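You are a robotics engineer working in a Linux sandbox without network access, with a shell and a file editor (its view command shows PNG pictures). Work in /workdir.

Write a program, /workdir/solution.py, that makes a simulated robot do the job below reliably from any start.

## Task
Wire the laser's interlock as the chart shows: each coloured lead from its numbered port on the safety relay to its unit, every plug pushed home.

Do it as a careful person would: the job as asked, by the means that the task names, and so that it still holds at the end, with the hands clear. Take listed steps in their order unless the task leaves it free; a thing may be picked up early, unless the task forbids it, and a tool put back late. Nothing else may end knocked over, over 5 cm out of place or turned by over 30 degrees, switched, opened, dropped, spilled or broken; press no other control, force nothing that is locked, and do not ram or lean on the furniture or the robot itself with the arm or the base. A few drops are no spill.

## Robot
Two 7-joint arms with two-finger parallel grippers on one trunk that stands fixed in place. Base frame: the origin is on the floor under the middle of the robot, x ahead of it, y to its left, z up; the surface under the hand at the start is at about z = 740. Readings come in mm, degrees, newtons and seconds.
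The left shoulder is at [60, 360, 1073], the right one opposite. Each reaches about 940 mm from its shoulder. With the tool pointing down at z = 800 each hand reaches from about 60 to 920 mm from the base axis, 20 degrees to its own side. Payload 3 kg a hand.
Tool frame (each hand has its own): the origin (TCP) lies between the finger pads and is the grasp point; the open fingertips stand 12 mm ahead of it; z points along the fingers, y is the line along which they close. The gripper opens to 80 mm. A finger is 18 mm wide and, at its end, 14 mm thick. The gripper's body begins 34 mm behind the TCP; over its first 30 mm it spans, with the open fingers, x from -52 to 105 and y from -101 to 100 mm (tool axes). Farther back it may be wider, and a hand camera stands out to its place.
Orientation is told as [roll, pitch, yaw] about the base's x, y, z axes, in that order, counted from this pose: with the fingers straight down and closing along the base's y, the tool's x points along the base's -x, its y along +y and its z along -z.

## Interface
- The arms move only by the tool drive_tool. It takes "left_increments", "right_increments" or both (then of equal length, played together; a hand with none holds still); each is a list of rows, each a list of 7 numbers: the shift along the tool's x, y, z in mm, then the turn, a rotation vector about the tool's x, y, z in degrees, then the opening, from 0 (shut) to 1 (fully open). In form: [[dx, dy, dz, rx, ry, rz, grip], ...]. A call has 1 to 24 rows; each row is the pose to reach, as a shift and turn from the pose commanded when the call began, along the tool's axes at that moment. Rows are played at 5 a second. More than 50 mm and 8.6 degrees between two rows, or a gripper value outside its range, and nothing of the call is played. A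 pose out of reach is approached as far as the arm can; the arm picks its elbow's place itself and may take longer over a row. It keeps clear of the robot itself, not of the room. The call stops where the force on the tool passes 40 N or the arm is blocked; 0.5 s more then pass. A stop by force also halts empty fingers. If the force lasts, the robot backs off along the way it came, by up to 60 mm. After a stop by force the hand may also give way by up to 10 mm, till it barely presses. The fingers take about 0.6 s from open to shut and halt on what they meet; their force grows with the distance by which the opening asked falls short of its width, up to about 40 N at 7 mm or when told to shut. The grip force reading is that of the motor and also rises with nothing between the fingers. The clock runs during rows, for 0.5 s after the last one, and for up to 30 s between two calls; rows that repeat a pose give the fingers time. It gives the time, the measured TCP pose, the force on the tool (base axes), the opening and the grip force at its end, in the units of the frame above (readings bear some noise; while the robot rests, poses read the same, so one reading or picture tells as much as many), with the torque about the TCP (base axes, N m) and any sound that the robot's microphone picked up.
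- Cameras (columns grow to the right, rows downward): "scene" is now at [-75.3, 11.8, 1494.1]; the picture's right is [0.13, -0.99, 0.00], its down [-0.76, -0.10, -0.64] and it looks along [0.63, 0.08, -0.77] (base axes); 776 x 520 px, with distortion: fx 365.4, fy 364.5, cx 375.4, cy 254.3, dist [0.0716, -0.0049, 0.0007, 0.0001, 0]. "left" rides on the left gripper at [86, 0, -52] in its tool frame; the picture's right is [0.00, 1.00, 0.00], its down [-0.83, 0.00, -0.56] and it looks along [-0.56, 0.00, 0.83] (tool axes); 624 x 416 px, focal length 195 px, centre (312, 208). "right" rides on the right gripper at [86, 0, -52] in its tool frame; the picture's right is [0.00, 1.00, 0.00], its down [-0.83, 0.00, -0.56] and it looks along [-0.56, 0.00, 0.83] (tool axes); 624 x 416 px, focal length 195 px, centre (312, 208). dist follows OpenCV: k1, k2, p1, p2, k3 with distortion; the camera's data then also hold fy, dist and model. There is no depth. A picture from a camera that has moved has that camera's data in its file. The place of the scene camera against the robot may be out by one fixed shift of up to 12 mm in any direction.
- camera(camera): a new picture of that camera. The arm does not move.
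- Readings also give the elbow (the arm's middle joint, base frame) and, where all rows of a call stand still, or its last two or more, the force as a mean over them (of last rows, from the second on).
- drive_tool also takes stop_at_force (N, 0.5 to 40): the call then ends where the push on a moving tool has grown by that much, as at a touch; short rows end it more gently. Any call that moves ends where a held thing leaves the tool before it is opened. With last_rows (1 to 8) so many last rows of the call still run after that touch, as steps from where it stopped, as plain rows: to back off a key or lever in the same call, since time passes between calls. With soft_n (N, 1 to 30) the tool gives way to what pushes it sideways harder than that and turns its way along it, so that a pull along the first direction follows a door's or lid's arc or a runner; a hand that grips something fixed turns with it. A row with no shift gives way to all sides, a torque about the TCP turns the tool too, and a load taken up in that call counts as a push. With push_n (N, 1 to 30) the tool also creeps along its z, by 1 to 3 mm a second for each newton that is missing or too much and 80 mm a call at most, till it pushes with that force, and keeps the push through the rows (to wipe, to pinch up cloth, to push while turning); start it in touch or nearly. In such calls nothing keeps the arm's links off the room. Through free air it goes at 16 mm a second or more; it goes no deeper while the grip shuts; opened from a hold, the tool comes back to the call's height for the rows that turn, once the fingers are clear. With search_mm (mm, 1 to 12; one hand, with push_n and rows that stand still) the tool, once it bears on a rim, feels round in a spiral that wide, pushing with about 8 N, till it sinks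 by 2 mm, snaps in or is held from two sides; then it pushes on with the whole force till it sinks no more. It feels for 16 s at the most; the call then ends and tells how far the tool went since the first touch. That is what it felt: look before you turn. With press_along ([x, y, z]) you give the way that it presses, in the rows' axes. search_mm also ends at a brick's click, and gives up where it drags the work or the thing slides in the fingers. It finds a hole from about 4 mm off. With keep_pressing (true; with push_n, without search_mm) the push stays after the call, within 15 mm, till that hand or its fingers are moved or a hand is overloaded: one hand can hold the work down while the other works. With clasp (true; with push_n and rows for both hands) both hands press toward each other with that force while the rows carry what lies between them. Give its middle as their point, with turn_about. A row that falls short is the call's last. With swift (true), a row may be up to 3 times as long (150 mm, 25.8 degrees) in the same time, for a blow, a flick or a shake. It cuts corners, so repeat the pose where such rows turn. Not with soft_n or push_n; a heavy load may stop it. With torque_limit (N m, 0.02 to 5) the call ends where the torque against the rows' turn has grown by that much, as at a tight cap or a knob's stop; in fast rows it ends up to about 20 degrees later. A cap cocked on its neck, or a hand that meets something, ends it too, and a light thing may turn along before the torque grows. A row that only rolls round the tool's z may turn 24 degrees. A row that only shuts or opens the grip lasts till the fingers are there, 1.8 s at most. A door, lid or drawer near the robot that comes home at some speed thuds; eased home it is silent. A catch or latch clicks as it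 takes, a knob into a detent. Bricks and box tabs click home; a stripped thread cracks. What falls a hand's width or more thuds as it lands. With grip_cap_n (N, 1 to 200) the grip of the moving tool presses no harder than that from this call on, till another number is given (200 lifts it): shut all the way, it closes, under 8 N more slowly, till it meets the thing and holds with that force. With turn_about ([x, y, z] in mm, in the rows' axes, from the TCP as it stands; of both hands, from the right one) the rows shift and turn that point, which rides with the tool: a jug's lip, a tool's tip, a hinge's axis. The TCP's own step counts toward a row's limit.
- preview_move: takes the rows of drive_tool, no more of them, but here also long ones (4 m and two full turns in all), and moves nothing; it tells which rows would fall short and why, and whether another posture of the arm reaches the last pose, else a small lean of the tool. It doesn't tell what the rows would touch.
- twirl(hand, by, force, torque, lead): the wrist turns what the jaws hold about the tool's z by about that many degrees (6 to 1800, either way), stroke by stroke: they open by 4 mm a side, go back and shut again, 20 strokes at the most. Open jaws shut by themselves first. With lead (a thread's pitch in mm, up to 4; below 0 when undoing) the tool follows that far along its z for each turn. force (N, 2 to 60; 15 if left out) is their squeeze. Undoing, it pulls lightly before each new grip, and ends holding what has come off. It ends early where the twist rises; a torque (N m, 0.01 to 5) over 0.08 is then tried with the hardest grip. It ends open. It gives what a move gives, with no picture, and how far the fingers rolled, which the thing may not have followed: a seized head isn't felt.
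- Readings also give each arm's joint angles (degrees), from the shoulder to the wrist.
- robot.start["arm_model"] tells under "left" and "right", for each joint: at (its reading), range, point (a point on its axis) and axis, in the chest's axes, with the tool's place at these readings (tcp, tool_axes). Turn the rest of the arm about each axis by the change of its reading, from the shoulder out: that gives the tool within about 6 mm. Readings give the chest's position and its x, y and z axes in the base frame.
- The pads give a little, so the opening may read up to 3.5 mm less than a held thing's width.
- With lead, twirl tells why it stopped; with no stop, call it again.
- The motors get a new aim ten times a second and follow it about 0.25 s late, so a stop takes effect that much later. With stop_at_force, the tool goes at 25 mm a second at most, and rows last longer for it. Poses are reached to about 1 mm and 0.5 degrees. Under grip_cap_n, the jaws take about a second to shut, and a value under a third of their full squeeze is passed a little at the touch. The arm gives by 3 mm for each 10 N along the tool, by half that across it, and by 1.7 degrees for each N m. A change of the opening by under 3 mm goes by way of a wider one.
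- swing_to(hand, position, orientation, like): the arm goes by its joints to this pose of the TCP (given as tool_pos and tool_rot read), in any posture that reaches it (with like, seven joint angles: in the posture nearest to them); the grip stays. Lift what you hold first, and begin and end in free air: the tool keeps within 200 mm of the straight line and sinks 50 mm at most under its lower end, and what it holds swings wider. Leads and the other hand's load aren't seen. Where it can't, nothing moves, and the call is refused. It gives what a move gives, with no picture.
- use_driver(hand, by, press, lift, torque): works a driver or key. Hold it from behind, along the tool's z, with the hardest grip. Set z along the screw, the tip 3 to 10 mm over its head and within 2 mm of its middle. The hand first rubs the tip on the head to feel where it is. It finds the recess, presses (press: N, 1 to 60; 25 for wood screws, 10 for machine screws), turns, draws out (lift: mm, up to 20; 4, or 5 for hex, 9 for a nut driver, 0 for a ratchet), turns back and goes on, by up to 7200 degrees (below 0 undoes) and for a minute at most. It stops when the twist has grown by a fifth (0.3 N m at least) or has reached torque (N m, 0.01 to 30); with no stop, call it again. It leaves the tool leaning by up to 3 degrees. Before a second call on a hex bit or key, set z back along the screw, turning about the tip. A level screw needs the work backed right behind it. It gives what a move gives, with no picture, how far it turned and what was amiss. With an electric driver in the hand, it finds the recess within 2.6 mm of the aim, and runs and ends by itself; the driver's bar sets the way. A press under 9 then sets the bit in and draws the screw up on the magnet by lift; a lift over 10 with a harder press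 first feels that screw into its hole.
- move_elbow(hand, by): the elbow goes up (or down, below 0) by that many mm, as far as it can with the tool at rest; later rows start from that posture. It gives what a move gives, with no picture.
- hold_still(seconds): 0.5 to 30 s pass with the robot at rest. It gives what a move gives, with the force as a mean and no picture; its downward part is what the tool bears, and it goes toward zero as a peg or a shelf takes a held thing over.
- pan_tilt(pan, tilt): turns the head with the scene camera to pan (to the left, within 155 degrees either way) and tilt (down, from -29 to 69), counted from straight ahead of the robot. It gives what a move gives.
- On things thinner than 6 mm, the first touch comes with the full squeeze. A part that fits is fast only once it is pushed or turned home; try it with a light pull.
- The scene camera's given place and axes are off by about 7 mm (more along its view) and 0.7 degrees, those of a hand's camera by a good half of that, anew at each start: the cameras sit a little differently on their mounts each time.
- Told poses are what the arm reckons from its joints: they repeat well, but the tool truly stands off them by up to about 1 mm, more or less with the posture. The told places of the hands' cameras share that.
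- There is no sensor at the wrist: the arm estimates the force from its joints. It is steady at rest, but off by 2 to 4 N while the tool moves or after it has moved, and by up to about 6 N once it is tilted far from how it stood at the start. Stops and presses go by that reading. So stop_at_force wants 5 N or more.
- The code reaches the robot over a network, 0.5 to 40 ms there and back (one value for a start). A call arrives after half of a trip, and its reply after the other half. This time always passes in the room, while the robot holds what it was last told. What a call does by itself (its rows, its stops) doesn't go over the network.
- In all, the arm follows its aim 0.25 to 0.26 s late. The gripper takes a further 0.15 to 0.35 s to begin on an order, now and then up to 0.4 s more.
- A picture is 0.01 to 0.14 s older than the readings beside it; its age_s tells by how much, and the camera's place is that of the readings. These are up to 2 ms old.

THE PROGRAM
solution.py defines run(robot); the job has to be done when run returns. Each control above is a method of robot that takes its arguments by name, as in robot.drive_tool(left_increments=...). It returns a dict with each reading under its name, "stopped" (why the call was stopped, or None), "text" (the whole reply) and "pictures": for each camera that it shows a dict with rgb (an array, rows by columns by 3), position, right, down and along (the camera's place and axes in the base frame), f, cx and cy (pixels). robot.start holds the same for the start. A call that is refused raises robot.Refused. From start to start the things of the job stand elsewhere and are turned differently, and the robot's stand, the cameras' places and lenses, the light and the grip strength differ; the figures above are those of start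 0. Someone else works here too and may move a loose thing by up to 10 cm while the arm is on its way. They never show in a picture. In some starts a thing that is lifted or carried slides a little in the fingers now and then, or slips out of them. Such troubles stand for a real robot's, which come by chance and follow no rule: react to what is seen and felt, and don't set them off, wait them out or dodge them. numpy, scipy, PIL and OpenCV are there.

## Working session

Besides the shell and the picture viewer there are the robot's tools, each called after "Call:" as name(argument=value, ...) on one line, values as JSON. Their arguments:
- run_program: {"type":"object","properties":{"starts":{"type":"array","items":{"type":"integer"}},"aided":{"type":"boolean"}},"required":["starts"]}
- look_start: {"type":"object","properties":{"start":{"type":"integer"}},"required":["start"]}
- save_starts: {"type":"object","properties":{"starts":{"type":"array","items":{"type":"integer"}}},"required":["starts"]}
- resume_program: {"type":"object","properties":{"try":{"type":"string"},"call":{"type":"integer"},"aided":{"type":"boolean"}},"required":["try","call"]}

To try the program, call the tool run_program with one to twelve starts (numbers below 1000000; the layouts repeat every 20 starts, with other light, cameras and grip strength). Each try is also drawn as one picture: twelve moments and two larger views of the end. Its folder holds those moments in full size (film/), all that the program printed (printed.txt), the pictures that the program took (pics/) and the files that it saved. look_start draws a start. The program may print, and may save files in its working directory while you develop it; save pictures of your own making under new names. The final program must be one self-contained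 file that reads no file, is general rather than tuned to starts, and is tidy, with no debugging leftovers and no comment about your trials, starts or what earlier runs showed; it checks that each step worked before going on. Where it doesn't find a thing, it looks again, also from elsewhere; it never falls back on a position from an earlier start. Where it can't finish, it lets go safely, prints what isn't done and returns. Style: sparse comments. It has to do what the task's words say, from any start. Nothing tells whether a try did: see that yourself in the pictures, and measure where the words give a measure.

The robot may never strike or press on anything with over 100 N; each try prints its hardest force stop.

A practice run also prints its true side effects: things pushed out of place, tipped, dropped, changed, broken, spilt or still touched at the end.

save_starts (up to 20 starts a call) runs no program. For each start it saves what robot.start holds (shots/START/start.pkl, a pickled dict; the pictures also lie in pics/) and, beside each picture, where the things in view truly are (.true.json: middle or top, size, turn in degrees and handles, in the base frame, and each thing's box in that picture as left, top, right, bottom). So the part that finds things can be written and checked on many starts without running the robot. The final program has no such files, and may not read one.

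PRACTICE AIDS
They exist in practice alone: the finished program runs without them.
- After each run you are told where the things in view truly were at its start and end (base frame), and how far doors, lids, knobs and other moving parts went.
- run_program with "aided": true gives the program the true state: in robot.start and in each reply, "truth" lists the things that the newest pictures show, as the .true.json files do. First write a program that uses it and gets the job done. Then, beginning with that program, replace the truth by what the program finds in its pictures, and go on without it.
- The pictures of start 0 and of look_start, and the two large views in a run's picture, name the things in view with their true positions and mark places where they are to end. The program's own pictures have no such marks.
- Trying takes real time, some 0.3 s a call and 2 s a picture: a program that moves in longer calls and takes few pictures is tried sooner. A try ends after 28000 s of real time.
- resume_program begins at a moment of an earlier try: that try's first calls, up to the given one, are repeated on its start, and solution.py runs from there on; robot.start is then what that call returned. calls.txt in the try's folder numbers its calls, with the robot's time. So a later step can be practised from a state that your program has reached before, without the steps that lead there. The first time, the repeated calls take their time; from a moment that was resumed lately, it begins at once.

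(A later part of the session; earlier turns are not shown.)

```bash
cd /workdir && cat src/30_leads.py
```

```text
def ramp(value, low, high):
    return np.clip((value - low) / (high - low), 0.0, 1.0)


def disc(radius):
    return np.hypot(*np.mgrid[-int(radius):int(radius) + 1, -int(radius):int(radius) + 1]) <= radius


def without_specks(mask, least):
    labels, _ = ndimage.label(mask, np.ones((3, 3)))
    return mask & (np.bincount(labels.ravel())[labels] >= least)


class LeadView:
    """A view sorted into the leads' colours; `open` leaves out the fingers and the boxes."""

    def __init__(self, view, panel):
        self.view, self.place, self.rays = view, view.place, view.rays()
        x, y, _ = np.moveaxis(self.place + self.rays * (BENCH - self.place[2]) / np.minimum(self.rays[..., 2:], -1e-3), 2, 0)
        at_face = self.place[1] + self.rays[..., 1] * (panel.face - self.place[0]) / np.maximum(self.rays[..., 0], 1e-3)
        boxes = (x > panel.face - 1) & (panel.covers(y) | panel.covers(at_face) | (x > panel.face + 70))
        fingers = view.project(view.fingertip)[1] - 3
        self.open = ~boxes & (np.indices(x.shape)[0] < fingers)
        bench = self.open & (x > panel.face - 230) & (x < panel.face) & (abs(y - self.place[1]) < 300)
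        if bench.sum() < 2000:
            bench = self.open
        level = np.median(view.rgb[bench & (view.grey > 0.55 * np.percentile(view.grey[bench], 80))], 0)
        rgb = cv2.GaussianBlur(view.rgb / level, (0, 0), 0.5)
        strength, hue = chroma(rgb)
        coarse = np.where(self.open, rgb.mean(2), 1.0)[4::8, 4::8]
        light = cv2.resize(np.clip(ndimage.median_filter(coarse, 9), 0.85, 1.5), x.shape[::-1]).astype(np.float32)
        self.tints = {name: ramp(strength / light, 0.12 * full, 0.6 * full) * (abs(wrap(hue - middle)) < spread)
                      for name, (middle, spread, full) in HUES.items()}
        pale = rgb.min(2) / light * (strength < 0.35 * light)
        peak = ndimage.maximum_filter(cv2.GaussianBlur(pale, (0, 0), 1.5), 21)
        self.tints["white"] = ramp(pale, 1.12, np.maximum(0.4 + 0.62 * peak, 1.4))
        self.shade = rgb.mean(2)

    def sample(self, image, points):
        return self.view.sample((image * self.open).astype(np.float32), points)


def plug_outline(place, rays, pose):
    """How far rays pass outside a plug's coloured part, and how far behind its tip; pose is x, y, z, yaw, rise."""
    axis = -heading(pose[3], pose[4])
    offset = place - pose[:3] + GRIP_BACK * axis
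    ray_along, start = rays @ axis, offset @ axis
    flat, aside = rays - ray_along[:, None] * axis, offset - start * axis
    sine = np.linalg.norm(flat, axis=1) + 1e-9
    reach = -(flat @ aside) / sine ** 2
    miss = np.linalg.norm(aside + reach[:, None] * flat, axis=1)
    station, slope = start + reach * ray_along, ray_along / sine
    outside = np.full(len(rays), 99.0)
    for first, last, radius in PLUG_STEPS:
        beyond = abs(station - np.clip(station, first, last))
        edge = np.maximum(miss - radius, (beyond - abs(slope) * np.sqrt(np.maximum(radius ** 2 - miss ** 2, 0))) * sine)
        outside = np.minimum(outside, np.where(beyond > 0, edge, miss - radius))
    entry = station - slope * np.sqrt(np.maximum(BODY_RADIUS ** 2 - miss ** 2, 0))
    return np.maximum(outside, (PLUG_STEPS[0][0] - entry) * sine), station


def fit_plug(views, colour, pose, free, blurs=(2.5, 1.2)):
    """Adjusts the `free` entries of a plug's pose to the views; also gives the match, 1 at best."""
    pose = np.array(pose, float)
    for blur in blurs:
        patches, covered, whole = [], 0, 1
        for lead in views:
            u, v = lead.view.project(pose[:3])
            half = 55 * lead.view.f / max((pose[:3] - lead.place) @ lead.view.axes[2], 30.0)
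            skip = int(half / 70) + 1
            box = np.s_[max(int(v - half), 0):max(int(v + half), 0):skip, max(int(u - half), 0):max(int(u + half), 0):skip]
            rays, own = lead.rays[box].reshape(-1, 3), lead.tints[colour][box].ravel()
            hidden = sum(lead.tints[other][box].ravel() for other in HUES if other != colour) > 0.5
            outside, station = plug_outline(lead.place, rays, pose)
            glints = (station < 22) & (colour == "white")
            near = (outside < 2 + 2 * blur) & (station < 56) & ~glints & lead.open[box].ravel()
            keep = near & ~hidden
            covered, whole = covered + np.sum(near & hidden & (outside < 0)), whole + np.sum(near & (outside < 0))
            patches.append((lead.place, rays[keep], own[keep]))
        seen = np.concatenate([own for _, _, own in patches])
        if seen.sum() < 25:
            return pose, 0.0

        def drawn(values):
            pose[free] = values
            return np.concatenate([0.5 - 0.5 * np.tanh(plug_outline(place, rays, pose)[0] / blur) for place, rays, _ in patches])

        start, scale = pose[free], np.array([1, 1, 1, 4, 4.0])[free]
        change = least_squares(lambda change: np.r_[drawn(start + (change - 1) * scale) - seen, (change - 1) * 0.05],
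                               np.ones(len(free)), diff_step=1e-2, xtol=1e-3, ftol=1e-4, max_nfev=25).x
        model = drawn(start + (change - 1) * scale)
    if min(model.std(), seen.std()) < 0.05:
        return pose, 0.0
    return pose, float(np.corrcoef(model, seen)[0, 1]) - 0.4 * covered / whole


def settled(pose):
    """A plug found about flat on the bench is taken to lie exactly so."""
    flat = pose[2] < BENCH + BODY_RADIUS + 2.0 and abs(pose[4]) < 9
    return np.array([*pose[:2], BENCH + BODY_RADIUS if flat else max(pose[2], BENCH + BODY_RADIUS), pose[3], 0 if flat else pose[4]])


@functools.cache
def plug_templates():
    """A plug's outline from above for every ten degrees of yaw."""
    rays = grid([18 * CELL, 18 * CELL, -1e4], [0, -CELL, 0], [-CELL, 0, 0], 37, 37).reshape(-1, 3) / 1e4
    outlines = (plug_outline(1e4 * UP, rays / np.linalg.norm(rays, axis=1, keepdims=True), np.array([0, 0, 0, yaw, 0]))[0]
                for yaw in range(0, 360, 10))
    return [(0.5 - 0.5 * np.tanh(outline / 1.5)).reshape(37, 37).astype(np.float32) for outline in outlines]


def find_plugs(lead, colour, cells, allowed):
    """Plugs of a colour that lie on the bench, as (pose, match)."""
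    cells = cells + 5 * UP
    tint = lead.sample(lead.tints[colour], cells)
    thick = cv2.GaussianBlur(cv2.filter2D(tint, -1, disc(6.2 / CELL) / disc(6.2 / CELL).sum()), (0, 0), 1.0)
    peaks = np.argwhere((thick == ndimage.maximum_filter(thick, int(20 / CELL))) & (thick > 0.55) & allowed)
    found = []
    for i, j in sorted(peaks, key=lambda p: -thick[tuple(p)])[:6]:
        patch = np.pad(tint, 23)[i:i + 47, j:j + 47]
        scores = np.array([cv2.matchTemplate(patch, template, cv2.TM_CCOEFF_NORMED) for template in plug_templates()])
        score = scores.max((1, 2))
        fits = []
        for k in [k for k in np.argsort(-score) if score[k] >= max(score[k - 1], score[(k + 1) % 36], 0.8 * score.max())][:2]:
            place = cells[i, j, :2] - CELL * (np.array(np.unravel_index(scores[k].argmax(), scores[k].shape)) - 5)
            fits.append(fit_plug([lead], colour, [*place, BENCH + BODY_RADIUS, 10 * k, 0], [0, 1, 3]))
        pose, match = max(fits, key=lambda fit: fit[1])
        body, collar = (grid(pose[:3] + ahead * heading(pose[3]), step * heading(pose[3]), UP, 8, 1) for ahead, step in ((-12, 3), (14, 1)))
        match -= 0.12 * lead.sample(lead.tints[colour], collar).min() + 0.5 * (1 - lead.sample(lead.open, body).mean())
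        found.append((np.r_[pose[:3], wrap(pose[3]), 0], match))
    return [(pose, match) for pose, match in found if match > 0.7]


def metal_points(pose):
    """Points on the outline of a plug's pin and collar, seen from above."""
    ahead, left = heading(pose[3]), heading(pose[3] + 90)
    return np.array([pose[:3] + (GRIP_BACK - back) * ahead + side * (4 if back < 12 else BODY_RADIUS) * left
                     for back in range(0, 25, 3) for side in (-1, 0, 1)])


def clutter(views, pose, others):
    """Places (x, y) round a plug where a finger would meet something else."""
    cells = grid([pose[0] + 45, pose[1] + 45, 0], [0, -1, 0], [-1, 0, 0], 91, 91)
    heights = BENCH + np.array([3.0, 8.0, 14.0, 22.0] if len(views) > 1 else [3.0])
    taken = np.ones((len(heights), 91, 91), bool)
    for lead in views:
        anything = sum(lead.tints.values())
        for k, height in enumerate(heights):
            rays = (cells + height * UP - lead.place).reshape(-1, 3)
            outside, _ = plug_outline(lead.place, rays / np.linalg.norm(rays, axis=1, keepdims=True), pose)
            taken[k] &= (lead.sample(anything, cells + height * UP) > 0.5) & (outside.reshape(91, 91) > 2.5)
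    points = cells[without_specks(taken.any(0), 14)]
    offsets = points - pose[:3]
    own = (abs(offsets @ heading(pose[3] + 90)) < 11) & (offsets @ heading(pose[3]) > 5)
    return np.vstack([points[~own]] + [metal_points(other) for other in others])[:, :2]


class Layout:
    """The bench from above: where each lead and its loose plugs lie."""

    def __init__(self, views, panel, seated):
        self.views, self.panel = views, panel
        self.cells = grid([panel.face + 70, panel.middle + 800, BENCH + 3], [0, -CELL, 0], [-CELL, 0, 0], 1060, 270)
        seen = np.array([lead.sample(lead.open, self.cells) > 0.99 for lead in views])
        apart = np.array([np.linalg.norm(self.cells - lead.place, axis=2) for lead in views])
        self.nearest = np.where(seen, apart, 9999).argmin(0)

        def mosaic(images):
            return np.choose(self.nearest, [lead.sample(image, self.cells) for lead, image in zip(views, images)])

        masks = {colour: mosaic([lead.tints[colour] for lead in views]) > 0.45 for colour in COLOURS}
        lit = ndimage.binary_opening(ndimage.binary_closing(mosaic([lead.shade for lead in views]) > 0.55, disc(4)), disc(8))
        self.bench = without_specks(ndimage.binary_fill_holes(lit), 5000)
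        self.edge_room = ndimage.distance_transform_edt(self.bench | (self.cells[..., 0] > panel.face - 60)) * CELL
        self.plugs = {colour: self.loose_plugs(colour, seated[colour]) if len(seated[colour]) < 2 else [] for colour in COLOURS}
        metal = np.zeros(self.bench.shape, bool)
        for pose in sum(self.plugs.values(), []):
            metal[self.index(metal_points(pose))] = True
        self.metal = ndimage.binary_dilation(metal, disc(2))
        masks["white"] &= ~ndimage.binary_dilation(self.metal, disc(2)) & (self.edge_room > 16)
        inside = ndimage.binary_dilation(self.bench, disc(6)) & (self.edge_room > 3)
        self.cables = {colour: without_specks(mask & inside, 30) for colour, mask in masks.items()}

    def loose_plugs(self, colour, ends):
        """Plugs on the bench, surest first, other than those that are in the sockets `ends`."""
        found, plugs = [], []
        near_boxes = (self.edge_room > 0) & (abs(self.cells[..., 1] - self.panel.middle) < (self.panel.left - self.panel.middle + 60))
        for k, lead in enumerate(self.views):
            area = (self.bench | near_boxes) & ndimage.maximum_filter(self.nearest == k, 41)
            for end in ends:
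                ray = self.panel.sockets[end] - [GRIP_BACK - SEATED_DEPTH + 5, 0, 0] - lead.place
                area &= np.linalg.norm(self.cells - lead.place - ray * (BENCH + 5 - lead.place[2]) / ray[2], axis=2) > 26
            found += find_plugs(lead, colour, self.cells, area)
        for pose, _ in sorted(found, key=lambda fit: -fit[1]):
            if all(np.linalg.norm(pose[:2] - other[:2]) > 13 for other in plugs):
                plugs.append(pose)
        return plugs[:2 - len(ends)]

    def index(self, points):
        steps = np.rint((self.cells[0, 0, :2] - np.asarray(points)[..., :2]) / CELL).astype(int)
        return tuple(np.moveaxis(np.clip(steps, 0, np.array(self.cells.shape[:2]) - 1), -1, 0))

    def at(self, image, points):
        return image[self.index(points)]

    def others(self, pose):
        return [other for other in sum(self.plugs.values(), []) if 12 < np.linalg.norm(other[:2] - pose[:2]) < 90]

    def room(self, colours):
        """For each cell, the distance to the nearest lead of these colours."""
        taken = np.any([self.cables[colour] for colour in colours] + [np.zeros_like(self.bench)], 0)
        return ndimage.distance_transform_edt(~taken) * CELL if taken.any() else np.full(taken.shape, 999.0)

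    def lies_under(self, colour, other):
        own = self.cables[colour]
        joined = own | (ndimage.binary_dilation(self.cables[other], disc(1)) & ndimage.binary_dilation(own, disc(4)))
        return len(np.unique(ndimage.label(joined, np.ones((3, 3)))[0][own])) < ndimage.label(own, np.ones((3, 3)))[1]
```

```bash
cd /workdir && cat src/40_plan.py
```

```text
Grip = namedtuple("Grip", "cost pos angles opening back")
Leg = namedtuple("Leg", "side y near hands")
Move = namedtuple("Move", "colour hand pose grip route socket")


def grips(panel, pose, obstacles):
    """Ways to take a plug between the fingers, best first."""
    found = []
    for turn, back, opening in itertools.product((0, 10, -10, 20, -20, 30, -30), (1.5, 5.0, 9.0), (26.0, 21.0)):
        yaw, wide = wrap(pose[3] + turn), opening + 0.45 * abs(turn)
        pos = pose[:3] - back * heading(pose[3], pose[4]) + GRIP_HEIGHT * UP
        ahead, aside = np.array([heading(yaw)[:2], heading(yaw + 90)[:2]]) @ (obstacles - pos[:2]).T
        room = np.max([abs(ahead - 1.5) - 9.5, 6 - abs(aside), abs(aside) - wide / 2 - 14], 0).min(initial=9.0)
        gap = panel.gap(pos, yaw)
        if gap > 3 and abs(yaw) < 160:
            cost = abs(turn) / 12 + (back - 1.5) / 5 + 0.7 * (opening < 26) + max(10 - gap, 0) / 5
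            cost += max(6 - room, 0) / 2 + (9 - room) * (room < 0.5)
            found.append(Grip(cost, pos, (0.0, GRIP_PITCH, yaw), wide, back))
    return sorted(found, key=lambda grip: grip.cost)


def look_stations(panel, pose):
    x = min(pose[0] + 45, panel.face - 65)
    return [(np.array([x, pose[1] + side, BENCH + 125]), (0, 0, 0)) for side in (45, -45)]


def stations_of(panel, move):
    ready = (np.array([panel.standoff, move.pose[1], BENCH + 240]), (0, 0, 0))
    above = (move.grip.pos + 60 * UP, move.grip.angles)
    last = move.route[-1][0]
    return ([ready, *look_stations(panel, move.pose), above, (move.grip.pos, move.grip.angles)]
            + [(pos, angles) for pos, angles, _ in move.route]
            + [(last + ([27, 0, 0] if move.socket else [0, 0, -28]), move.route[-1][1]), (last + 100 * UP, move.route[-1][1])])


class Planner:
    """Chooses the next plug to move, the hand for it and its way."""

    def __init__(self, job, layout):
        self.job, self.layout, self.panel = job, layout, job.panel
        self.open = {colour: [end for end in ends if end not in job.seated] for colour, ends in job.ends.items()}
        self.grips = {}
        self.rooms = {colour: layout.room(set(COLOURS) - {colour}) for colour in COLOURS if self.open[colour]}
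        self.spans = {colour: (self.panel.sockets[right][1] - 20, self.panel.sockets[left][1] + 20)
                      for colour, (left, right) in job.ends.items()}
        self.over = {colour: [other for other in COLOURS if other != colour and layout.lies_under(colour, other)]
                     for colour in self.rooms}
        self.servers = {end: self.hands_at(15, socket[1]) for end, socket in self.panel.sockets.items()}
        self.legs = {colour: tuple(self.leg(colour, pose) for pose in layout.plugs[colour] if not self.shut_in(colour, pose))
                     for colour, ends in self.open.items() if len(ends) == 2}
        self.legs = {colour: legs for colour, legs in self.legs.items() if legs}
        self.parks = self.parks_needed(self.legs, None, 2)

    @functools.cache
    def hands_at(self, depth, y, yaw=0):
        stations = [(self.point(depth, y, 16), (0, GRIP_PITCH, yaw)), (self.point(85, y, 440), LEVEL)]
        return frozenset(hand for hand in self.job.hands if hand.reaches(stations))

    def starters(self, colour, side):
        """The hands that can seat a lead's first plug when the rest of the lead lies to that side."""
        end = self.job.ends[colour][side > 0]
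        return self.servers[end] & self.hands_at(85, self.panel.sockets[end][1] + 25 * side)

    def far_end(self, colour, pose):
        """Where the rest of a plug's lead lies, and on which side of the plug (1 for left)."""
        rest = [other[:3] for other in self.layout.plugs[colour] if other is not pose]
        cable = self.layout.cells[self.layout.cables[colour]]
        far = rest[0] if rest else cable.mean(0) if len(cable) else pose[:3]
        return far, 1 if (far - pose[:3]) @ heading(pose[3] + 90) > 0 else -1

    def leg(self, colour, pose):
        depth = self.panel.face - pose[0]
        hands = self.hands_at(depth, pose[1], pose[3]) if any(grip.cost < 8 for grip in self.grip_of(colour, pose)) else frozenset()
        return Leg(self.far_end(colour, pose)[1], pose[1], depth < LOOP_DEPTH, hands)

    def parked_legs(self, y, side):
        return Leg(side, y, True, self.hands_at(105, y)), Leg(-side, y + 145 * side, True, self.hands_at(170, y + 145 * side))

    def shut_in(self, colour, pose):
        """Whether a plug lies within the loop of a wired lead that passes over its cable."""
        return self.panel.face - pose[0] < LOOP_DEPTH and any(
            not self.open[other] and self.spans[other][0] < pose[1] < self.spans[other][1] for other in self.over[colour])

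    def after_wiring(self, legs, colour):
        low, high = self.spans[colour]
        return {other: tuple(leg for leg in own if not (leg.near and low < leg.y < high))
                for other, own in legs.items() if other != colour}

    def workable(self, legs, unmoved, parks):
        """Whether the loose leads can be wired top first, each by a plug in the open, with so many laid aside."""
        if not all(legs.values()):
            return False
        free = {colour: own for colour, own in legs.items() if colour not in unmoved or not self.beneath(colour) & unmoved}
        for colour, own in free.items():
            if any(leg.hands & self.starters(colour, leg.side) for leg in own) \
                    and self.workable(self.after_wiring(legs, colour), unmoved - {colour}, parks):
                return True
        for colour, own in free.items() if parks else ():
            taken = [leg.y for other in legs if other != colour for leg in legs[other]]
            spots = max([self.panel.left - 90] + taken) + 135, min([self.panel.right + 90] + taken) - 135
            for leg, middle in itertools.product(own, spots):
                y = round(middle) - 72 * leg.side
                if leg.hands & self.hands_at(105, y) & self.hands_at(85, y + 100 * leg.side) \
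                        and self.workable({**legs, colour: self.parked_legs(y, leg.side)}, unmoved - {colour}, parks - 1):
                    return True
        return not legs

    def beneath(self, colour):
        return {other for other in self.over[colour] if self.open[other] and colour not in self.over[other]}

    def parks_needed(self, legs, moved, most):
        if not all(legs.values()):
            return most + 2
        unmoved = set(self.legs) - {moved}
        return next((parks for parks in range(most + 1) if self.workable(legs, unmoved, parks)), most + 1)

    def point(self, depth, y, height):
        return np.array([self.panel.face - depth, y, BENCH + height])

    def lift(self, grip, y):
        back = np.array([min(grip.pos[0], self.panel.face - 100), y, BENCH + 88])
        return [(grip.pos + 25 * UP, grip.angles, 0), (back, LEVEL, 0)]

    def hoist(self, lift_y, land_y, y):
        """Lifts the whole lead clear, and lays its far plug on the bench on the way down."""
        return [
            (self.point(95, lift_y, 355), LEVEL, 0), (self.point(95, lift_y, 440), LEVEL, 14),
            (self.point(85, land_y, 440), LEVEL, int(np.clip(8 + abs(land_y - lift_y) / 22, 10, 24))),
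            (self.point(85, land_y, 390), LEVEL, 6), (self.point(140, land_y, 310), LEVEL, 0), (self.point(105, y, 90), LEVEL, 0)]

    def approach(self, end):
        socket = self.panel.sockets[end]
        return [(socket + [-64, 0, 45], LEVEL, 0), (socket + [-45, 0, GRIP_HEIGHT], LEVEL, 0)]

    def landing_cost(self, colour, land_y, side):
        line = self.point(170, land_y + 45 * side, 0) + np.arange(-35, 36, 7)[:, None] * heading(40 * side)
        room = np.minimum(self.layout.at(self.rooms[colour], line), self.layout.at(self.layout.edge_room, line))
        return max(45 - room.min(), 0) / 12

    def grip_of(self, colour, pose):
        if tuple(pose) not in self.grips:
            lead = self.layout.views[self.layout.at(self.layout.nearest, pose)]
            self.grips[tuple(pose)] = grips(self.panel, pose, clutter([lead], pose, self.layout.others(pose)))
        return self.grips[tuple(pose)]

    def first_moves(self, colour, pose):
        far, side = self.far_end(colour, pose)
        second, first = self.job.ends[colour][::side]
        y = self.panel.sockets[first][1]
        base = UNDER * (len(self.beneath(colour)) + 1.5 * self.shut_in(colour, pose))
        left = self.after_wiring(self.legs, colour)
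        covered = sum(len(self.legs[other]) - len(own) for other, own in left.items())
        wired = base + COVER * covered + PARK * self.parks_needed(left, colour, 2)
        for other in self.layout.plugs[colour]:
            if other is not pose and 70 < side * (other[1] - y) < 220 and abs(pose[1] - y) < 130 and abs(other[3]) < 50 \
                    and 70 < self.panel.face - other[0] < 200 and self.leg(colour, other).hands & self.servers[second] \
                    and any(grip.cost < 1 for grip in self.grip_of(colour, other)):
                yield wired, (pose[1] + y) / 2, self.approach(first), first
        for offset in (100, 80, 120, 60, 140, 40, 20):
            land_y = y + side * offset
            stuck = not self.hands_at(170, land_y + 45 * side, 40 * side) & self.servers[second]
            cost = wired + 1 + abs(offset - 100) / 50 + self.landing_cost(colour, land_y, side) + PARK * stuck
            yield cost, pose[1], self.hoist(far[1], land_y, y) + self.approach(first), first
        apart = self.layout.room(other for other in COLOURS if other != colour and self.open[other])
        for spot in round(self.panel.middle) + np.arange(-760, 761, 20):
            room = self.layout.at(apart, grid(self.point(70, spot - 15 * side, 0), [0, 10 * side, 0], [-10, 0, 0], 20, 15)).min()
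            if room > 15 and abs(spot - pose[1]) > 30 and self.leg(colour, pose).hands & self.hands_at(105, spot):
                helps = self.parks_needed({**self.legs, colour: self.parked_legs(spot, side)}, colour, self.parks - 1) < self.parks
                cost = base + 1 + PARK * (self.parks + (0 if helps else 3.5) + self.job.parks[colour] / 2)
                cost += max(55 - room, 0) / 20 + abs(spot - pose[1]) / 400 + self.landing_cost(colour, spot + 100 * side, side)
                for depth in (105, 165):
                    room = self.spot_room(colour, depth, spot)
                    if room > 12:
                        yield (cost + max(30 - room, 0) / 6 + 2 * (depth > 105), pose[1],
                               self.hoist(far[1], spot + 100 * side, spot) + [(self.point(depth, spot, 45), LEVEL, 0)], None)

    def spot_room(self, colour, depth, y):
        area = grid(self.point(depth - 35, y + 10, 0), [0, -10, 0], [-10, 0, 0], 3, 7)
        return min(self.layout.at(self.rooms[colour], area).min(), self.layout.at(self.layout.edge_room, area).min() - 20)

    def clear_spots(self, colour, anchor, end):
        """Places, best first, to lay down a plug whose lead is tied near `anchor`."""
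        spots = []
        for depth, y in itertools.product(range(105, 200, 15), anchor + np.arange(-220, 221, 20)):
            room = self.spot_room(colour, depth, y)
            if 110 < np.hypot(depth - 25, y - anchor) < 250 and room > 0:
                stuck = not self.hands_at(depth, y) & self.servers[end]
                spots.append((max(30 - room, 0) / 6 + abs(y - self.panel.sockets[end][1]) / 200 + 2 * PARK * stuck, depth, y))
        return [(cost, self.point(depth, y, 45)) for cost, depth, y in sorted(spots)]

    def second_moves(self, colour, pose):
        end = self.open[colour][0]
        yield -FINISH, 0.7 * pose[1] + 0.3 * self.panel.sockets[end][1], self.approach(end), end
        anchor = next(self.panel.sockets[other][1] for other in self.job.ends[colour] if other != end)
        for cost, spot in self.clear_spots(colour, anchor, end)[:40]:
            yield PARK * (2 + self.job.parks[colour]) - FINISH + cost, spot[1], [(spot, LEVEL, 0)], None

    def best(self):
        options = []
        for colour, ends in self.open.items():
            for pose in self.layout.plugs[colour]:
                failed = sum(colour == other and np.linalg.norm(place - pose[:2]) < 15 for other, place in self.job.failures)
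                by_yaw = {grip.angles[2]: grip for grip in self.grip_of(colour, pose)[::-1]}
                moves = (self.first_moves if len(ends) == 2 else self.second_moves)(colour, pose)
                for (cost, y, route, end), grip, hand in itertools.product(
                        moves, sorted(by_yaw.values(), key=lambda grip: grip.cost)[:3], self.job.hands):
                    options.append((cost + grip.cost + 5 * failed, Move(colour, hand, pose, grip, self.lift(grip, y) + route, end)))
        best, tried = (np.inf, None), 0
        for cost, move in sorted(options, key=lambda option: option[0]):
            if cost + 1.0 > best[0] or tried > (15 if best[1] else 120):
                break
            stations = stations_of(self.panel, move)
            if move.hand.reaches(stations):
                tried += 1
                total = cost + move.hand.arm.best_posture(stations)[0] / 3
                best = (total, move) if total < best[0] else best
        return best[1]
```

```bash
cd /workdir && cat src/50_job.py dev/dbg.py dev/build.sh
```

```text
class Job:
    def __init__(self, robot):
        self.robot = robot
        self.hands = [Hand(robot, "left"), Hand(robot, "right")]
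        self.panel, self.ends = None, {}
        self.seated, self.failures, self.parks = set(), [], Counter()

    def nearest_hand(self, pos, angles):
        return min(self.hands, key=lambda hand: hand.arm.stretch(np.asarray(pos, float), angles))

    def within_reach(self, hand, stations):
        """The stations, shifted toward the hand's own side as far as it takes."""
        for shift in np.arange(0, 500, 20) * np.sign(hand.rest[0][1]):
            moved = [(np.asarray(pos, float) + [0, shift, 0], angles) for pos, angles in stations]
            if max(hand.arm.stretch(pos, angles) for pos, angles in moved) < FULL_STRETCH - 20:
                return moved
        return stations

    def visit(self, hand, stations):
        """Takes an open hand through the stations, shifted to within its reach; gives a view from each but the first."""
        stations = self.within_reach(hand, stations)
        hand.opening = 80.0
        hand.rise()
        hand.begin(stations)
        views = []
        for station in stations[1:]:
            hand.move(*station)
            views.append(hand.look())
        return views

    def sight_sockets(self):
        """The sockets from left to right, the index of port 1 among them, and the hand and view that showed them."""
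        for pan, back, aside in ((None, 90, -50), (0, 120, -20), (20, 140, -90), (-20, 110, -50)):
            if pan is not None:
                self.robot.pan_tilt(pan=pan, tilt=45)
            relay = locate_relay(self.robot.camera(camera="scene")["pictures"]["scene"])
            if relay is not None:
                stations = [([relay[0] - dx, relay[1] + aside, BENCH + 260], LEVEL) for dx in (230, back)]
                hand = self.nearest_hand(*stations[1])
                view, = self.visit(hand, stations)
                found = find_rings(view, relay)
                if found and len(found[0]) >= 2 * len(COLOURS) and found[1] + len(COLOURS) <= len(found[0]):
                    return *found, hand, view
                hand.park()
        raise Trouble("the sockets were not found")

    def calibrate(self, sockets, port, first_hand, first_view):
        """Looks at the sockets with both hands, to correct their cameras and the sockets' places."""
        views = [(self.hands.index(first_hand), first_view)]
        for k in (views[0][0], 1 - views[0][0]):
            hand = self.hands[k]
            stations = [([port[0] + dx, port[1] + (110, -170)[k] + dy, BENCH + height], angles)
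                        for dx, dy, height, angles in CALIBRATION]
            views += [(k, view) for view in self.visit(hand, stations)]
            hand.move(*self.within_reach(hand, stations)[0])
            hand.park()
        mounts, sockets, seen = adjust(views, sockets)
        if np.median(seen) < 3:
            raise Trouble("the views of the sockets do not agree")
        for hand, mount in zip(self.hands, mounts):
            hand.mount = mount
        return sockets, [view for _, view in views]

    def read_wiring(self, ports, units, views):
        """Pairs each port with a colour and a unit, as the chart has them."""
        labels = [unit_label(views, unit) for unit in units]
        x, y, _ = ports.mean(0)
        for dx, dy, height, pitch in CHART_STATIONS:
            stations = [([x - 200, y + dy, BENCH + height], (0, pitch / 2, 0)), ([x + dx, y + dy, BENCH + height], (0, pitch, 0))]
            hand = self.nearest_hand(*stations[1])
            self.clear_for(hand)
            rows = read_chart(self.visit(hand, stations)[0], x, y)
            order = rows and match_units(rows, labels)
            if order:
                return [(colour, port, units[k]) for (colour, _), port, k in zip(rows, ports, order)]
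        raise Trouble("the chart could not be read")

    def find_panel(self):
        for hand in self.hands:
            hand.park()
        sockets, first, hand, view = self.sight_sockets()
        ports = first + np.arange(len(COLOURS))
        sockets, views = self.calibrate(sockets, sockets[ports].mean(0), hand, view)
        places, ends = {}, {}
        for number, (colour, port, unit) in enumerate(self.read_wiring(sockets[ports], np.delete(sockets, ports, 0), views), 1):
            pair = {f"port {number}": port, f"unit of port {number}": unit}
            places.update(pair)
            ends[colour] = sorted(pair, key=lambda end: -pair[end][1])
        self.panel, self.ends = Panel(places), ends

    def look(self, hand):
        return LeadView(hand.look(), self.panel)

    def survey(self, aside, depth, height, pitch):
        views = []
        for hand in sorted(self.hands, key=lambda hand: abs(hand.pos[1] - self.panel.middle)):
            y = self.panel.middle + aside * np.sign(hand.rest[0][1])
            view, = self.visit(hand, [([self.panel.standoff, y, BENCH + 240], (0, 5, 0)),
                                      ([self.panel.face - depth, y, BENCH + height], (0, pitch, 0))])
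            views.append(LeadView(view, self.panel))
        return Layout(views, self.panel, {colour: self.seated & set(ends) for colour, ends in self.ends.items()})

    def clear_for(self, hand):
        for other in self.hands:
            if other is not hand and np.linalg.norm(other.pos - other.rest[0]) > 20:
                other.park()

    def take(self, move, layout):
        """Grips a plug and returns how far behind its tip the fingers hold it."""
        hand, colour, stations = move.hand, move.colour, stations_of(self.panel, move)
        self.clear_for(hand)
        hand.begin(stations)
        views = []
        for station in stations[1:3]:
            hand.move(*station)
            views.append(self.look(hand))
        pose, match = fit_plug(views, colour, move.pose, [0, 1, 2, 3, 4], (6.0, 2.5, 1.2))
        if match < 0.72 or np.linalg.norm(pose[:2] - move.pose[:2]) > 30:
            raise Trouble(f"the {colour} plug is not where it was")
        options = grips(self.panel, settled(pose), clutter(views, pose, layout.others(move.pose)))
        if not options or options[0].cost > move.grip.cost + 6:
            raise Trouble(f"no room for the fingers at the {colour} plug")
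        grip = min(options, key=lambda option: option.cost + abs(wrap(option.angles[2] - move.grip.angles[2])) / 15)
        hand.opening = grip.opening
        hand.move(grip.pos + 55 * UP, grip.angles)
        close = self.look(hand)
        checked, match = fit_plug([close], colour, pose, [0, 1, 3])
        if match < 0.65 or np.linalg.norm(checked[:2] - pose[:2]) > 4:
            raise Trouble(f"the {colour} plug has moved")
        pose = settled(fit_plug(views + [close], colour, pose, [0, 1, 2, 3, 4], (1.2,))[0])
        goal = pose[:3] - grip.back * heading(pose[3], pose[4]) + GRIP_HEIGHT * UP
        hand.move(goal + 19 * UP, grip.angles, step=20.0)
        hand.feel(goal, grip.angles, 3.5, 8)
        if hand.pos[2] > goal[2] + 2.5:
            raise Trouble(f"a finger met something beside the {colour} plug")
        hand.set_fingers(0.0)
        if not hand.holds_plug():
            raise Trouble(f"missed the {colour} plug")
        return GRIP_BACK + grip.back

    def carry(self, hand, route):
        for rows, legs in itertools.groupby(route, key=lambda leg: leg[2]):
            if rows:
                for pos, _, _ in legs:
                    hand.glide(pos, rows)
            else:
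                hand.follow([leg[:2] for leg in legs], step=27.0)
            if not hand.holds_plug():
                raise Trouble("the plug slipped out of the fingers")

    def held_height(self, hand, colour, back):
        """Height of the held plug's axis against the TCP, from its upper outline between the pads."""
        lead = self.look(hand)
        pose = np.r_[hand.pos + [back - GRIP_BACK, 0, -GRIP_HEIGHT], 0, 0]
        for _ in range(2):
            crossing = lead.place + lead.rays * (pose[0] - lead.place[0]) / np.maximum(lead.rays[..., :1], 1e-3) - pose[:3]
            lead.open = (abs(crossing[..., 1]) < 6) & (crossing[..., 2] > 1.5)
            pose, match = fit_plug([lead], colour, pose, [1, 2], (2.0, 0.7))
        return pose[2] - hand.pos[2], match

    def seat(self, hand, colour, end, back):
        socket = self.panel.sockets[end]
        height, match = self.held_height(hand, colour, back)
        if match < 0.8 or abs(height + GRIP_HEIGHT) > 7:
            raise Trouble(f"the {colour} plug sits badly in the fingers")
        mouth = socket - [back, 0, (height - GRIP_HEIGHT) / 2 if abs(height + GRIP_HEIGHT) < 1.5 else height]
        hand.move(mouth - [7, 0, 0], LEVEL)
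        hand.feel(mouth + [SEATED_DEPTH + 5, 0, 0], LEVEL, 2.0, 8)
        if hand.pos[0] - mouth[0] < 3:
            hand.press(12, search_mm=4)
        if hand.pos[0] - mouth[0] < 3:
            raise Trouble(f"the {colour} plug did not find its socket")
        self.push_home(hand, end, mouth)

    def push_home(self, hand, end, mouth):
        for _ in range(2):
            hand.press(22)
            if hand.holds_plug() and (hand.pos[0] - mouth[0] > SEATED_DEPTH - 1.5 or "snap" in hand.reply["text"]):
                self.seated.add(end)
                hand.set_fingers(24.0)
                hand.follow([(hand.pos + [-4, 0, 25], LEVEL), (hand.pos + [-25, 0, 110], LEVEL)], step=25.0)
                return
        raise Trouble(f"the plug at {end} did not go home")

    def put_down(self, hand):
        hand.feel([*hand.pos[:2], BENCH + BODY_RADIUS + GRIP_HEIGHT + 0.7], hand.angles, 4.0, 8)
        hand.set_fingers(26.0)
        hand.move(hand.pos + 70 * UP, step=25.0)

    def recover(self, hand, planner, move):
        """Lays down what the hand still holds, and takes it up out of the way."""
        try:
            if hand.holds_plug():
                if hand.pos[0] > self.panel.face - 50:
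                    hand.move(hand.pos - [22, 0, 0], step=5.0)
                tied = [self.panel.sockets[end][1] for end in self.ends[move.colour] if end in self.seated]
                spots = planner.clear_spots(move.colour, (tied + [hand.pos[1]])[0], move.socket or planner.open[move.colour][0])
                spots = [spot for _, spot in spots if hand.reaches([(spot, LEVEL)])] + [planner.point(120, hand.pos[1], 45)]
                hand.follow([(hand.pos + [-15, 0, 35], hand.angles), (spots[0] + 45 * UP, LEVEL), (spots[0], LEVEL)], step=25.0)
                self.put_down(hand)
        except Trouble as trouble:
            print(trouble)
        hand.set_fingers(max(hand.opening, 24.0))
        hand.rise()

    def perform(self, move, planner):
        hand, at_socket = move.hand, False
        try:
            back = self.take(move, planner.layout)
            self.carry(hand, [(hand.pos + 25 * UP, hand.angles, 0)] + move.route[1:])
            if move.socket:
                at_socket = True
                self.seat(hand, move.colour, move.socket, back)
            else:
                self.parks[move.colour] += 1
                self.put_down(hand)
        except Trouble as trouble:
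            print(trouble)
            self.failures.append((move.colour, move.pose[:2]))
            self.recover(hand, planner, move)
            if at_socket:
                self.verify([move.colour])

    def inspect(self, todo, depth, aside):
        """Looks down on these sockets; returns how far the right plug stands proud in each that has it."""
        todo, proud = sorted(todo, key=lambda end: -self.panel.sockets[end][1]), {}
        while todo:
            group = [end for end in todo if self.panel.sockets[todo[0]][1] - self.panel.sockets[end][1] < 200]
            todo = todo[len(group):]
            y = (self.panel.sockets[group[0]][1] + self.panel.sockets[group[-1]][1]) / 2 + aside
            stations = [([self.panel.standoff, y, BENCH + 240], (0, 0, 0)), ([self.panel.face - depth, y, BENCH + 165], (0, 0, 0))]
            hand = self.nearest_hand(*stations[1])
            self.clear_for(hand)
            lead = LeadView(self.visit(hand, stations)[0], self.panel)
            for end in group:
                home = self.panel.sockets[end] + [SEATED_DEPTH - GRIP_BACK, 0, 0]
                pose, match = fit_plug([lead], self.colour_at(end), [*home - [2, 0, 0], 0, 0], [0, 1], (3.0, 1.2))
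                if match > 0.72 and abs(pose[1] - home[1]) < 4 and -4 < home[0] - pose[0] < SEATED_DEPTH:
                    proud[end] = home[0] - pose[0]
        return proud

    def colour_at(self, end):
        return next(colour for colour, ends in self.ends.items() if end in ends)

    def reseat(self, end, proud):
        mouth = self.panel.sockets[end] + [-GRIP_BACK - 1.5, 0, GRIP_HEIGHT]
        grip = mouth + [SEATED_DEPTH - proud, 0, 0]
        stations = [([self.panel.standoff, grip[1], BENCH + 240], LEVEL), (grip + [-20, 0, 100], LEVEL), (grip + 25 * UP, LEVEL)]
        hand = self.nearest_hand(grip, LEVEL)
        self.clear_for(hand)
        hand.opening = 23.0
        hand.rise()
        hand.begin(stations + [(grip, LEVEL)])
        hand.follow(stations[1:], step=25.0)
        if hand.feel(grip, LEVEL, 3.5, 8):
            raise Trouble(f"no room for the fingers at the {end}")
        hand.set_fingers(0.0)
        self.push_home(hand, end, mouth)

    def verify(self, colours):
        """Brings the record of seated plugs into line with the pictures, and pushes home any that stand proud."""
        ends = [end for colour in colours for end in self.ends[colour]]
        proud = self.inspect(ends, 20, 0)
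        doubtful = [end for end in ends if proud.get(end, 0) > PROUD or (end in self.seated and end not in proud)]
        proud.update(self.inspect(doubtful, 40, 25))
        self.seated = (self.seated - set(ends)) | {end for end in proud if proud[end] <= PROUD}
        for end in proud:
            if proud[end] > PROUD:
                self.reseat(end, proud[end])
        return all(proud.get(end, np.inf) <= PROUD for end in ends)

    def advance(self):
        """Moves one plug; tells whether it found one to move."""
        for station in SURVEYS:
            planner = Planner(self, self.survey(*station))
            move = planner.best()
            if move:
                self.perform(move, planner)
                return True
        return False

    def let_go(self):
        for hand in self.hands:
            with contextlib.suppress(Trouble):
                if hand.opening < 20:
                    hand.set_fingers(24.0)
                hand.rise()

    def wire(self):
        idle = 0
        for _ in range(MOST_STEPS):
            try:
                if not self.panel:
                    self.find_panel()
                if len(self.seated) < len(self.panel.sockets) and self.advance():
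                    continue
                if self.verify(COLOURS):
                    return
            except Trouble as trouble:
                print(trouble)
                self.let_go()
            idle += 1
            if idle > 3:
                return

    def report(self):
        missing = [f"{colour} plug to {end}" for colour, ends in self.ends.items() for end in ends if end not in self.seated]
        if not self.ends:
            print("Not done: no lead is wired.")
        else:
            print("Not done: " + ", ".join(missing) if missing else "All leads are wired as the chart shows.")


def run(robot):
    job = Job(robot)
    try:
        job.wire()
    finally:
        job.let_go()
        for hand in job.hands:
            with contextlib.suppress(Trouble):
                hand.park()
        job.report()


import pickle as _pk, time as _time, traceback as _tb
LOG=[]; _f=open('dbg.txt','w'); _N=[0,0.0]
np.set_printoptions(precision=1,suppress=True,linewidth=220)
def dbg(*a): _f.write('%3d %4.0f '%tuple(_N)+' '.join(map(str,a))+'\n'); _f.flush()
_print=print
def print(*a): _print(*a); dbg('!!',*a)
def extra(r): return [l[:130] for l in r['text'].split('\n') if l and not l.startswith(('left_','right_','chest','head','time_s','left joints','right joints'))]
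class _Robot:
    def __init__(s,r): s.r=r; s.start=r.start; s.Refused=r.Refused; s.last=None
    def __getattr__(s,n):
        def call(**k):
            if n=='swing_to':
                h=JOB[0].hands[k['hand']=='right']; p=h.arm.chain(np.linspace(h.joints,k['like'],20))[0]; sw='max x %d (ends %d %d) min z %d'%(p[:,0].max(),p[0,0],p[-1,0],p[:,2].min())
            try: r=getattr(s.r,n)(**k)
            except s.Refused as e: dbg('!! REFUSED',n,e); raise
            _N[0]+=1; _N[1]=r.get('time_s',_N[1]); s.last=r
            if n=='swing_to': dbg('   swing',k['hand'],np.array(k['position']),sw)
            return r
        return call
def _wrap(cls,name):
    def deco(f):
        old=getattr(cls,name); setattr(cls,name,lambda self,*a,**k:f(old,self,*a,**k))
    return deco
JOB=[None]
def _rel(p):
    P=JOB[0] and JOB[0].panel
    return np.array(p[:3])-([P.face,P.sockets['port 3'][1],BENCH] if P else 0)
@_wrap(Job,'__init__')
def _(old,self,robot): JOB[0]=self; old(self,robot)
@_wrap(Hand,'look')
def _(old,self):
    v=old(self); import sys
    fr=sys._getframe(2); names=[]
    while fr and len(names)<6: names.append(fr.f_code.co_name); fr=fr.f_back
    tag=[n for n in names if n not in('look','_','<lambda>','visit')][0]; self.truth=self.robot.last.get('truth')
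    LOG.append(dict(n=_N[0],tag=tag,side=self.side,mount=self.mount.copy(),pos=self.pos.copy(),angles=self.angles.copy(),gap=self.gap,truth=self.truth,seated=set(JOB[0].seated),colour=getattr(JOB[0],'_c',None)))
    return v
@_wrap(Hand,'play')
def _(old,self,poses,**o):
    r=old(self,poses,**o); e=extra(self.reply)
    er=self.pos-poses[-1][0]; tu=Rotation.from_matrix(self.rot@poses[-1][1].T).as_rotvec(degrees=True)
    if not o and (np.linalg.norm(er)>2.5 or np.linalg.norm(tu)>1.2): dbg('   OFF',er,tu,'F',self.force,self.joints)
    if o or r or e or (self.opening==0 and len(poses)==4): dbg('   play',self.side[0],{k:v for k,v in o.items() if k!='press_along'},_rel(self.pos),'F',self.force,'gap',self.gap,e)
    return r
@_wrap(Planner,'best')
def _(old,self):
    t=_time.process_time(); m=old(self); L=self.layout
    dbg('SEE',{c:[tuple(int(x) for x in (*_rel(p)[:2],p[3])) for p in P] for c,P in L.plugs.items() if P},{c:o for c,o in self.over.items() if o},'parks',self.parks)
    if m: dbg('MOVE',m.hand.side,m.colour,_rel(m.pose),round(m.pose[3]),'->',m.socket or _rel(m.route[-1][0]),'hoist %d'%_rel(m.route[4][0])[1] if any(l[2] for l in m.route) else '','grip %.1f'%m.grip.cost,'cpu %.1f'%(_time.process_time()-t)); self.job._c=m.colour
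    return m
def _truth(hand,colour,near):
    T=[t for t in getattr(hand,'truth',None) or [] if t['name']==colour+' plug']
    if not T: return None
    t=min(T,key=lambda t:np.linalg.norm(np.array(t['centre'])-near)); a=wrap(t['yaw']+90)
    return np.array(t['centre'])-5*heading(a)-near,float(a),t['tilt']
_grips=grips
def grips(panel,pose,obs):
    g=_grips(panel,pose,obs); import sys
    if sys._getframe(1).f_code.co_name=='take' and g: dbg('   close',_rel(pose),pose[3:],'best %.1f'%g[0].cost,np.array(g[0].angles),g[0].opening,g[0].back,'truth',[_truth(h,JOB[0]._c,pose[:3]) for h in JOB[0].hands if abs(h.pos[1]-pose[1])<60 and h.pos[2]<900])
    return g
@_wrap(Job,'held_height')
def _(old,self,hand,colour,back):
    r=old(self,hand,colour,back); dbg('   held',np.round(r,2).tolist(),'back',back,'truth',_truth(hand,colour,hand.pos)); return r
@_wrap(Job,'find_panel')
def _(old,self):
    old(self); dbg('PANEL',round(self.panel.face,1),round(self.panel.sockets['port 3'][1],1),self.hands[0].mount,self.hands[1].mount,{c:[int(_rel(self.panel.sockets[e])[1]) for e in E] for c,E in self.ends.items()})
@_wrap(Job,'inspect')
def _(old,self,todo,*a):
    r=old(self,todo,*a)
    if todo: dbg('INSPECT',{e[0]+e[-1]:(round(float(r[e]),1) if e in r else None) for e in todo})
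    return r
_run=run
def run(robot):
    try: _run(_Robot(robot))
    except Exception: dbg('!! CRASH',_tb.format_exc())
    finally: dbg('END',len(JOB[0].seated)); _pk.dump(dict(log=LOG,sockets=JOB[0].panel and JOB[0].panel.sockets),open('log.pkl','wb'))
#!/bin/sh
cd /workdir; if [ "$1" = final ]; then cat src/*.py > solution.py; else cat src/*.py dev/dbg.py > solution.py; fi; python3 -m py_compile solution.py; python3 -m pyflakes solution.py 2>/dev/null; date
```

```bash
cd /workdir && ls; ls tries 2>/dev/null | tail -30; cat dev/off.py; cat dev/t_plan.py; free -m; nproc
```

```text
__pycache__
dev
pics
runs
shots
solution.py
src
start0
tmp
import pickle,glob,os,sys,time
for f in sorted(glob.glob('/workdir/src/*.py')): exec(open(f).read())
np.set_printoptions(precision=1,suppress=True,linewidth=200)
def tplugs(truth):
    return [(t['name'].split()[0],np.array(t['centre'],float),wrap(t['yaw']+90),t['tilt']) for t in truth if t['name'].endswith('plug')]
NAMES=['STOP','KEY',1,2,3,4,5,'DOOR','BEACON','SHUTTER']; OFFS=[265,170,74,37,0,-37,-74,-170,-265,-360]
def mkpanel(xf,y3): return Panel({n:np.array([xf,y3+o,780.]) for n,o in zip(NAMES,OFFS)})
BGR={'red':(0,0,255),'orange':(0,150,255),'green':(0,200,0),'blue':(255,80,0),'white':(255,255,255)}
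def draw(lay,truth=()):
    im=np.zeros(lay.bench.shape+(3,),np.uint8); im[lay.bench]=70; im[lay.metal]=130
    for c in COLOURS: im[lay.cables[c]]=BGR[c]
    for c in COLOURS:
        for p in lay.plugs[c]:
            a,b=(np.array(lay.index(q))[::-1] for q in (p[:3]-15*heading(p[3]),p[:3]+33*heading(p[3])))
            cv2.line(im,tuple(map(int,a)),tuple(map(int,b)),(255,0,255),1)
    return im
import json
def load_run(name):
    d=pickle.load(open(f'/workdir/runs/{name}/log.pkl','rb'))
    files=[f for f in sorted(glob.glob(f'/workdir/runs/{name}/pics/*.png'),key=lambda f:int(os.path.basename(f).split('_')[0])) if not f.endswith('scene.png') and not os.path.basename(f).startswith('000')]
    assert len(files)==len(d['log']),(len(files),len(d['log']))
    for l,f in zip(d['log'],files): assert l['side'] in f; l['file']=f
    ren={**{f'port {k}':k for k in range(1,6)},**{f'unit of port {k+1}':n for k,n in enumerate(['DOOR','STOP','BEACON','KEY','SHUTTER'])}}
    for l in d['log']: l['seated']={ren.get(e,e) for e in l['seated']}
    S={ren.get(k,k):v for k,v in (d['sockets'] or {}).items()}
    return d['log'],(Panel(dict(sorted(S.items(),key=lambda kv:-kv[1][1]))) if S else None)
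def picture(f):
    p=json.load(open(f[:-4]+'.json')); p['rgb']=cv2.imread(f)[...,::-1].copy(); return p
def view_of(l): return View(picture(l['file']),l['mount'],l['pos']+orientation(*l['angles'])@[12.,0,15])
def lead_of(l,panel): return LeadView(view_of(l),panel)
exec(open('dev/off.py').read())
import json
class R: pass
def curve(p,q,za=0):
    best=None
    for k in np.arange(20,300,5):
        a=p[:2]-23*heading(p[3])[:2];d=q[:2]-23*heading(q[3])[:2];b=a-k*heading(p[3])[:2];c=d-k*heading(q[3])[:2]
        t=np.linspace(0,1,80)[:,None];P=(1-t)**3*a+3*t*(1-t)**2*b+3*t*t*(1-t)*c+t**3*d
        if np.linalg.norm(np.diff(P,axis=0),axis=1).sum()>340: break
    return P
class ML(Layout):
    def __init__(s,panel,state,order,seated):
        s.panel=panel;s.cells=grid([panel.face+70,panel.middle+800,BENCH+3],[0,-CELL,0],[-CELL,0,0],1060,270)
        lab=np.zeros((270,1060),np.uint8)
        for c in order:
            P=np.array(s.index(curve(*state[c])))[::-1].T.astype(np.int32);k=COLOURS.index(c)+1
            cv2.polylines(lab,[P],False,k,3)
            for p in state[c]: cv2.line(lab,*[tuple(map(int,np.array(s.index(p[:3]+u*heading(p[3])))[::-1])) for u in(-8,5)],k,9)
        s.bench=(s.cells[...,0]>panel.face-260)&(abs(s.cells[...,1]-panel.middle)<720)
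        s.edge_room=ndimage.distance_transform_edt(s.bench)*CELL
        s.cables={c:(lab==COLOURS.index(c)+1)&s.bench for c in COLOURS}; s.metal=lab*0>0
        s.plugs={c:[p for p in state[c] if p[2]<770] for c in COLOURS}
def grip_of(self,colour,pose):
    if tuple(pose) not in self.grips: self.grips[tuple(pose)]=grip2(self,colour,pose)
    return self.grips[tuple(pose)]
def grip2(self,colour,pose):
    L=self.layout;pts=L.cells[np.any([m for m in L.cables.values()],0)];o=pts-pose[:3]
    pts=pts[(np.linalg.norm(o,axis=1)<60)&~((abs(o@heading(pose[3]+90))<10)&(abs(o@heading(pose[3]))<30))]
    return grips(self.panel,pose,np.vstack([pts]+[metal_points(x) for x in L.others(pose)])[:,:2])
Planner.grip_of=grip_of
known={0:(646,144),1:(744,145)}
for s in map(int,sys.argv[1:]) if len(sys.argv)>1 else range(20):
    rb=R();rb.start=pickle.load(open(f'shots/{s}/start.pkl','rb'));job=Job(rb)
    x,y=known.get(s) or locate_relay(rb.start['pictures']['scene'])-[10,0];job.panel=pan=mkpanel(x,y)
    job.ends={'green':[1,'DOOR'],'red':['STOP',2],'orange':[3,'BEACON'],'white':['KEY',4],'blue':[5,'SHUTTER']}
    state={c:[] for c in COLOURS}
    for c,P,a,t in tplugs(json.load(open(f'shots/{s}/pics/000_scene.true.json'))['things']): state[c].append(np.r_[(P-5*heading(a))[:2],747.3,a,0])
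    order=['white','blue','green','red','orange'];out=[];t0=time.time()
    for n in range(20):
        if len(job.seated)==10: break
        pl=Planner(job,ML(pan,state,order,job.seated)); TR=[]
        _bp=Arm.best_posture
        def bp(self,st):
            r=_bp(self,st); TR.append((round(st[4][0][1]-y),round(st[-2][0][1]-y),round(st[-2][0][2]),round(r[0],1))); return r
        Arm.best_posture=bp; m=pl.best(); Arm.best_posture=_bp
        if os.environ.get('V') and n in map(int,os.environ['V'].split(',')):
            print(n,{c:[(l.side,round(l.y-y),l.near,[h.side[0] for h in l.hands]) for l in L] for c,L in pl.legs.items()},{c:o for c,o in pl.over.items() if o},pl.parks); print('  ',TR[:14],len(TR))
        if m is None: out.append('STUCK');break
        other=[p for p in state[m.colour] if p is not m.pose][0];hoist=any(l[2] for l in m.route)
        last=m.route[-1][0]
        new=np.r_[last[:2]+([23,0] if m.socket else 0),780 if m.socket else 747.3,0,0]
        if hoist:
            ly=m.route[4][0][1];side=np.sign(ly-last[1]);other=np.array([x-172,ly+45*side,747.3,side*(40 if m.socket else 28),0])
        state[m.colour]=[new,other];order.remove(m.colour);order.append(m.colour)
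        if m.socket: job.seated.add(m.socket)
        else: job.parks[m.colour]+=1
        out.append(f"{m.hand.side[0].upper()}{m.colour[0]}{'^' if hoist else '-'}{str(m.socket)[:2] if m.socket else '(%d)'%(last[1]-y)}"+('!%.0f'%m.grip.cost if m.grip.cost>2 else ''))
    print(s,round(x),round(y),' '.join(out),'%.0fs'%(time.time()-t0),flush=True)
               total        used        free      shared  buff/cache   available
Mem:            3984         350        3523          13         335        3634
Swap:              0           0           0
2
```

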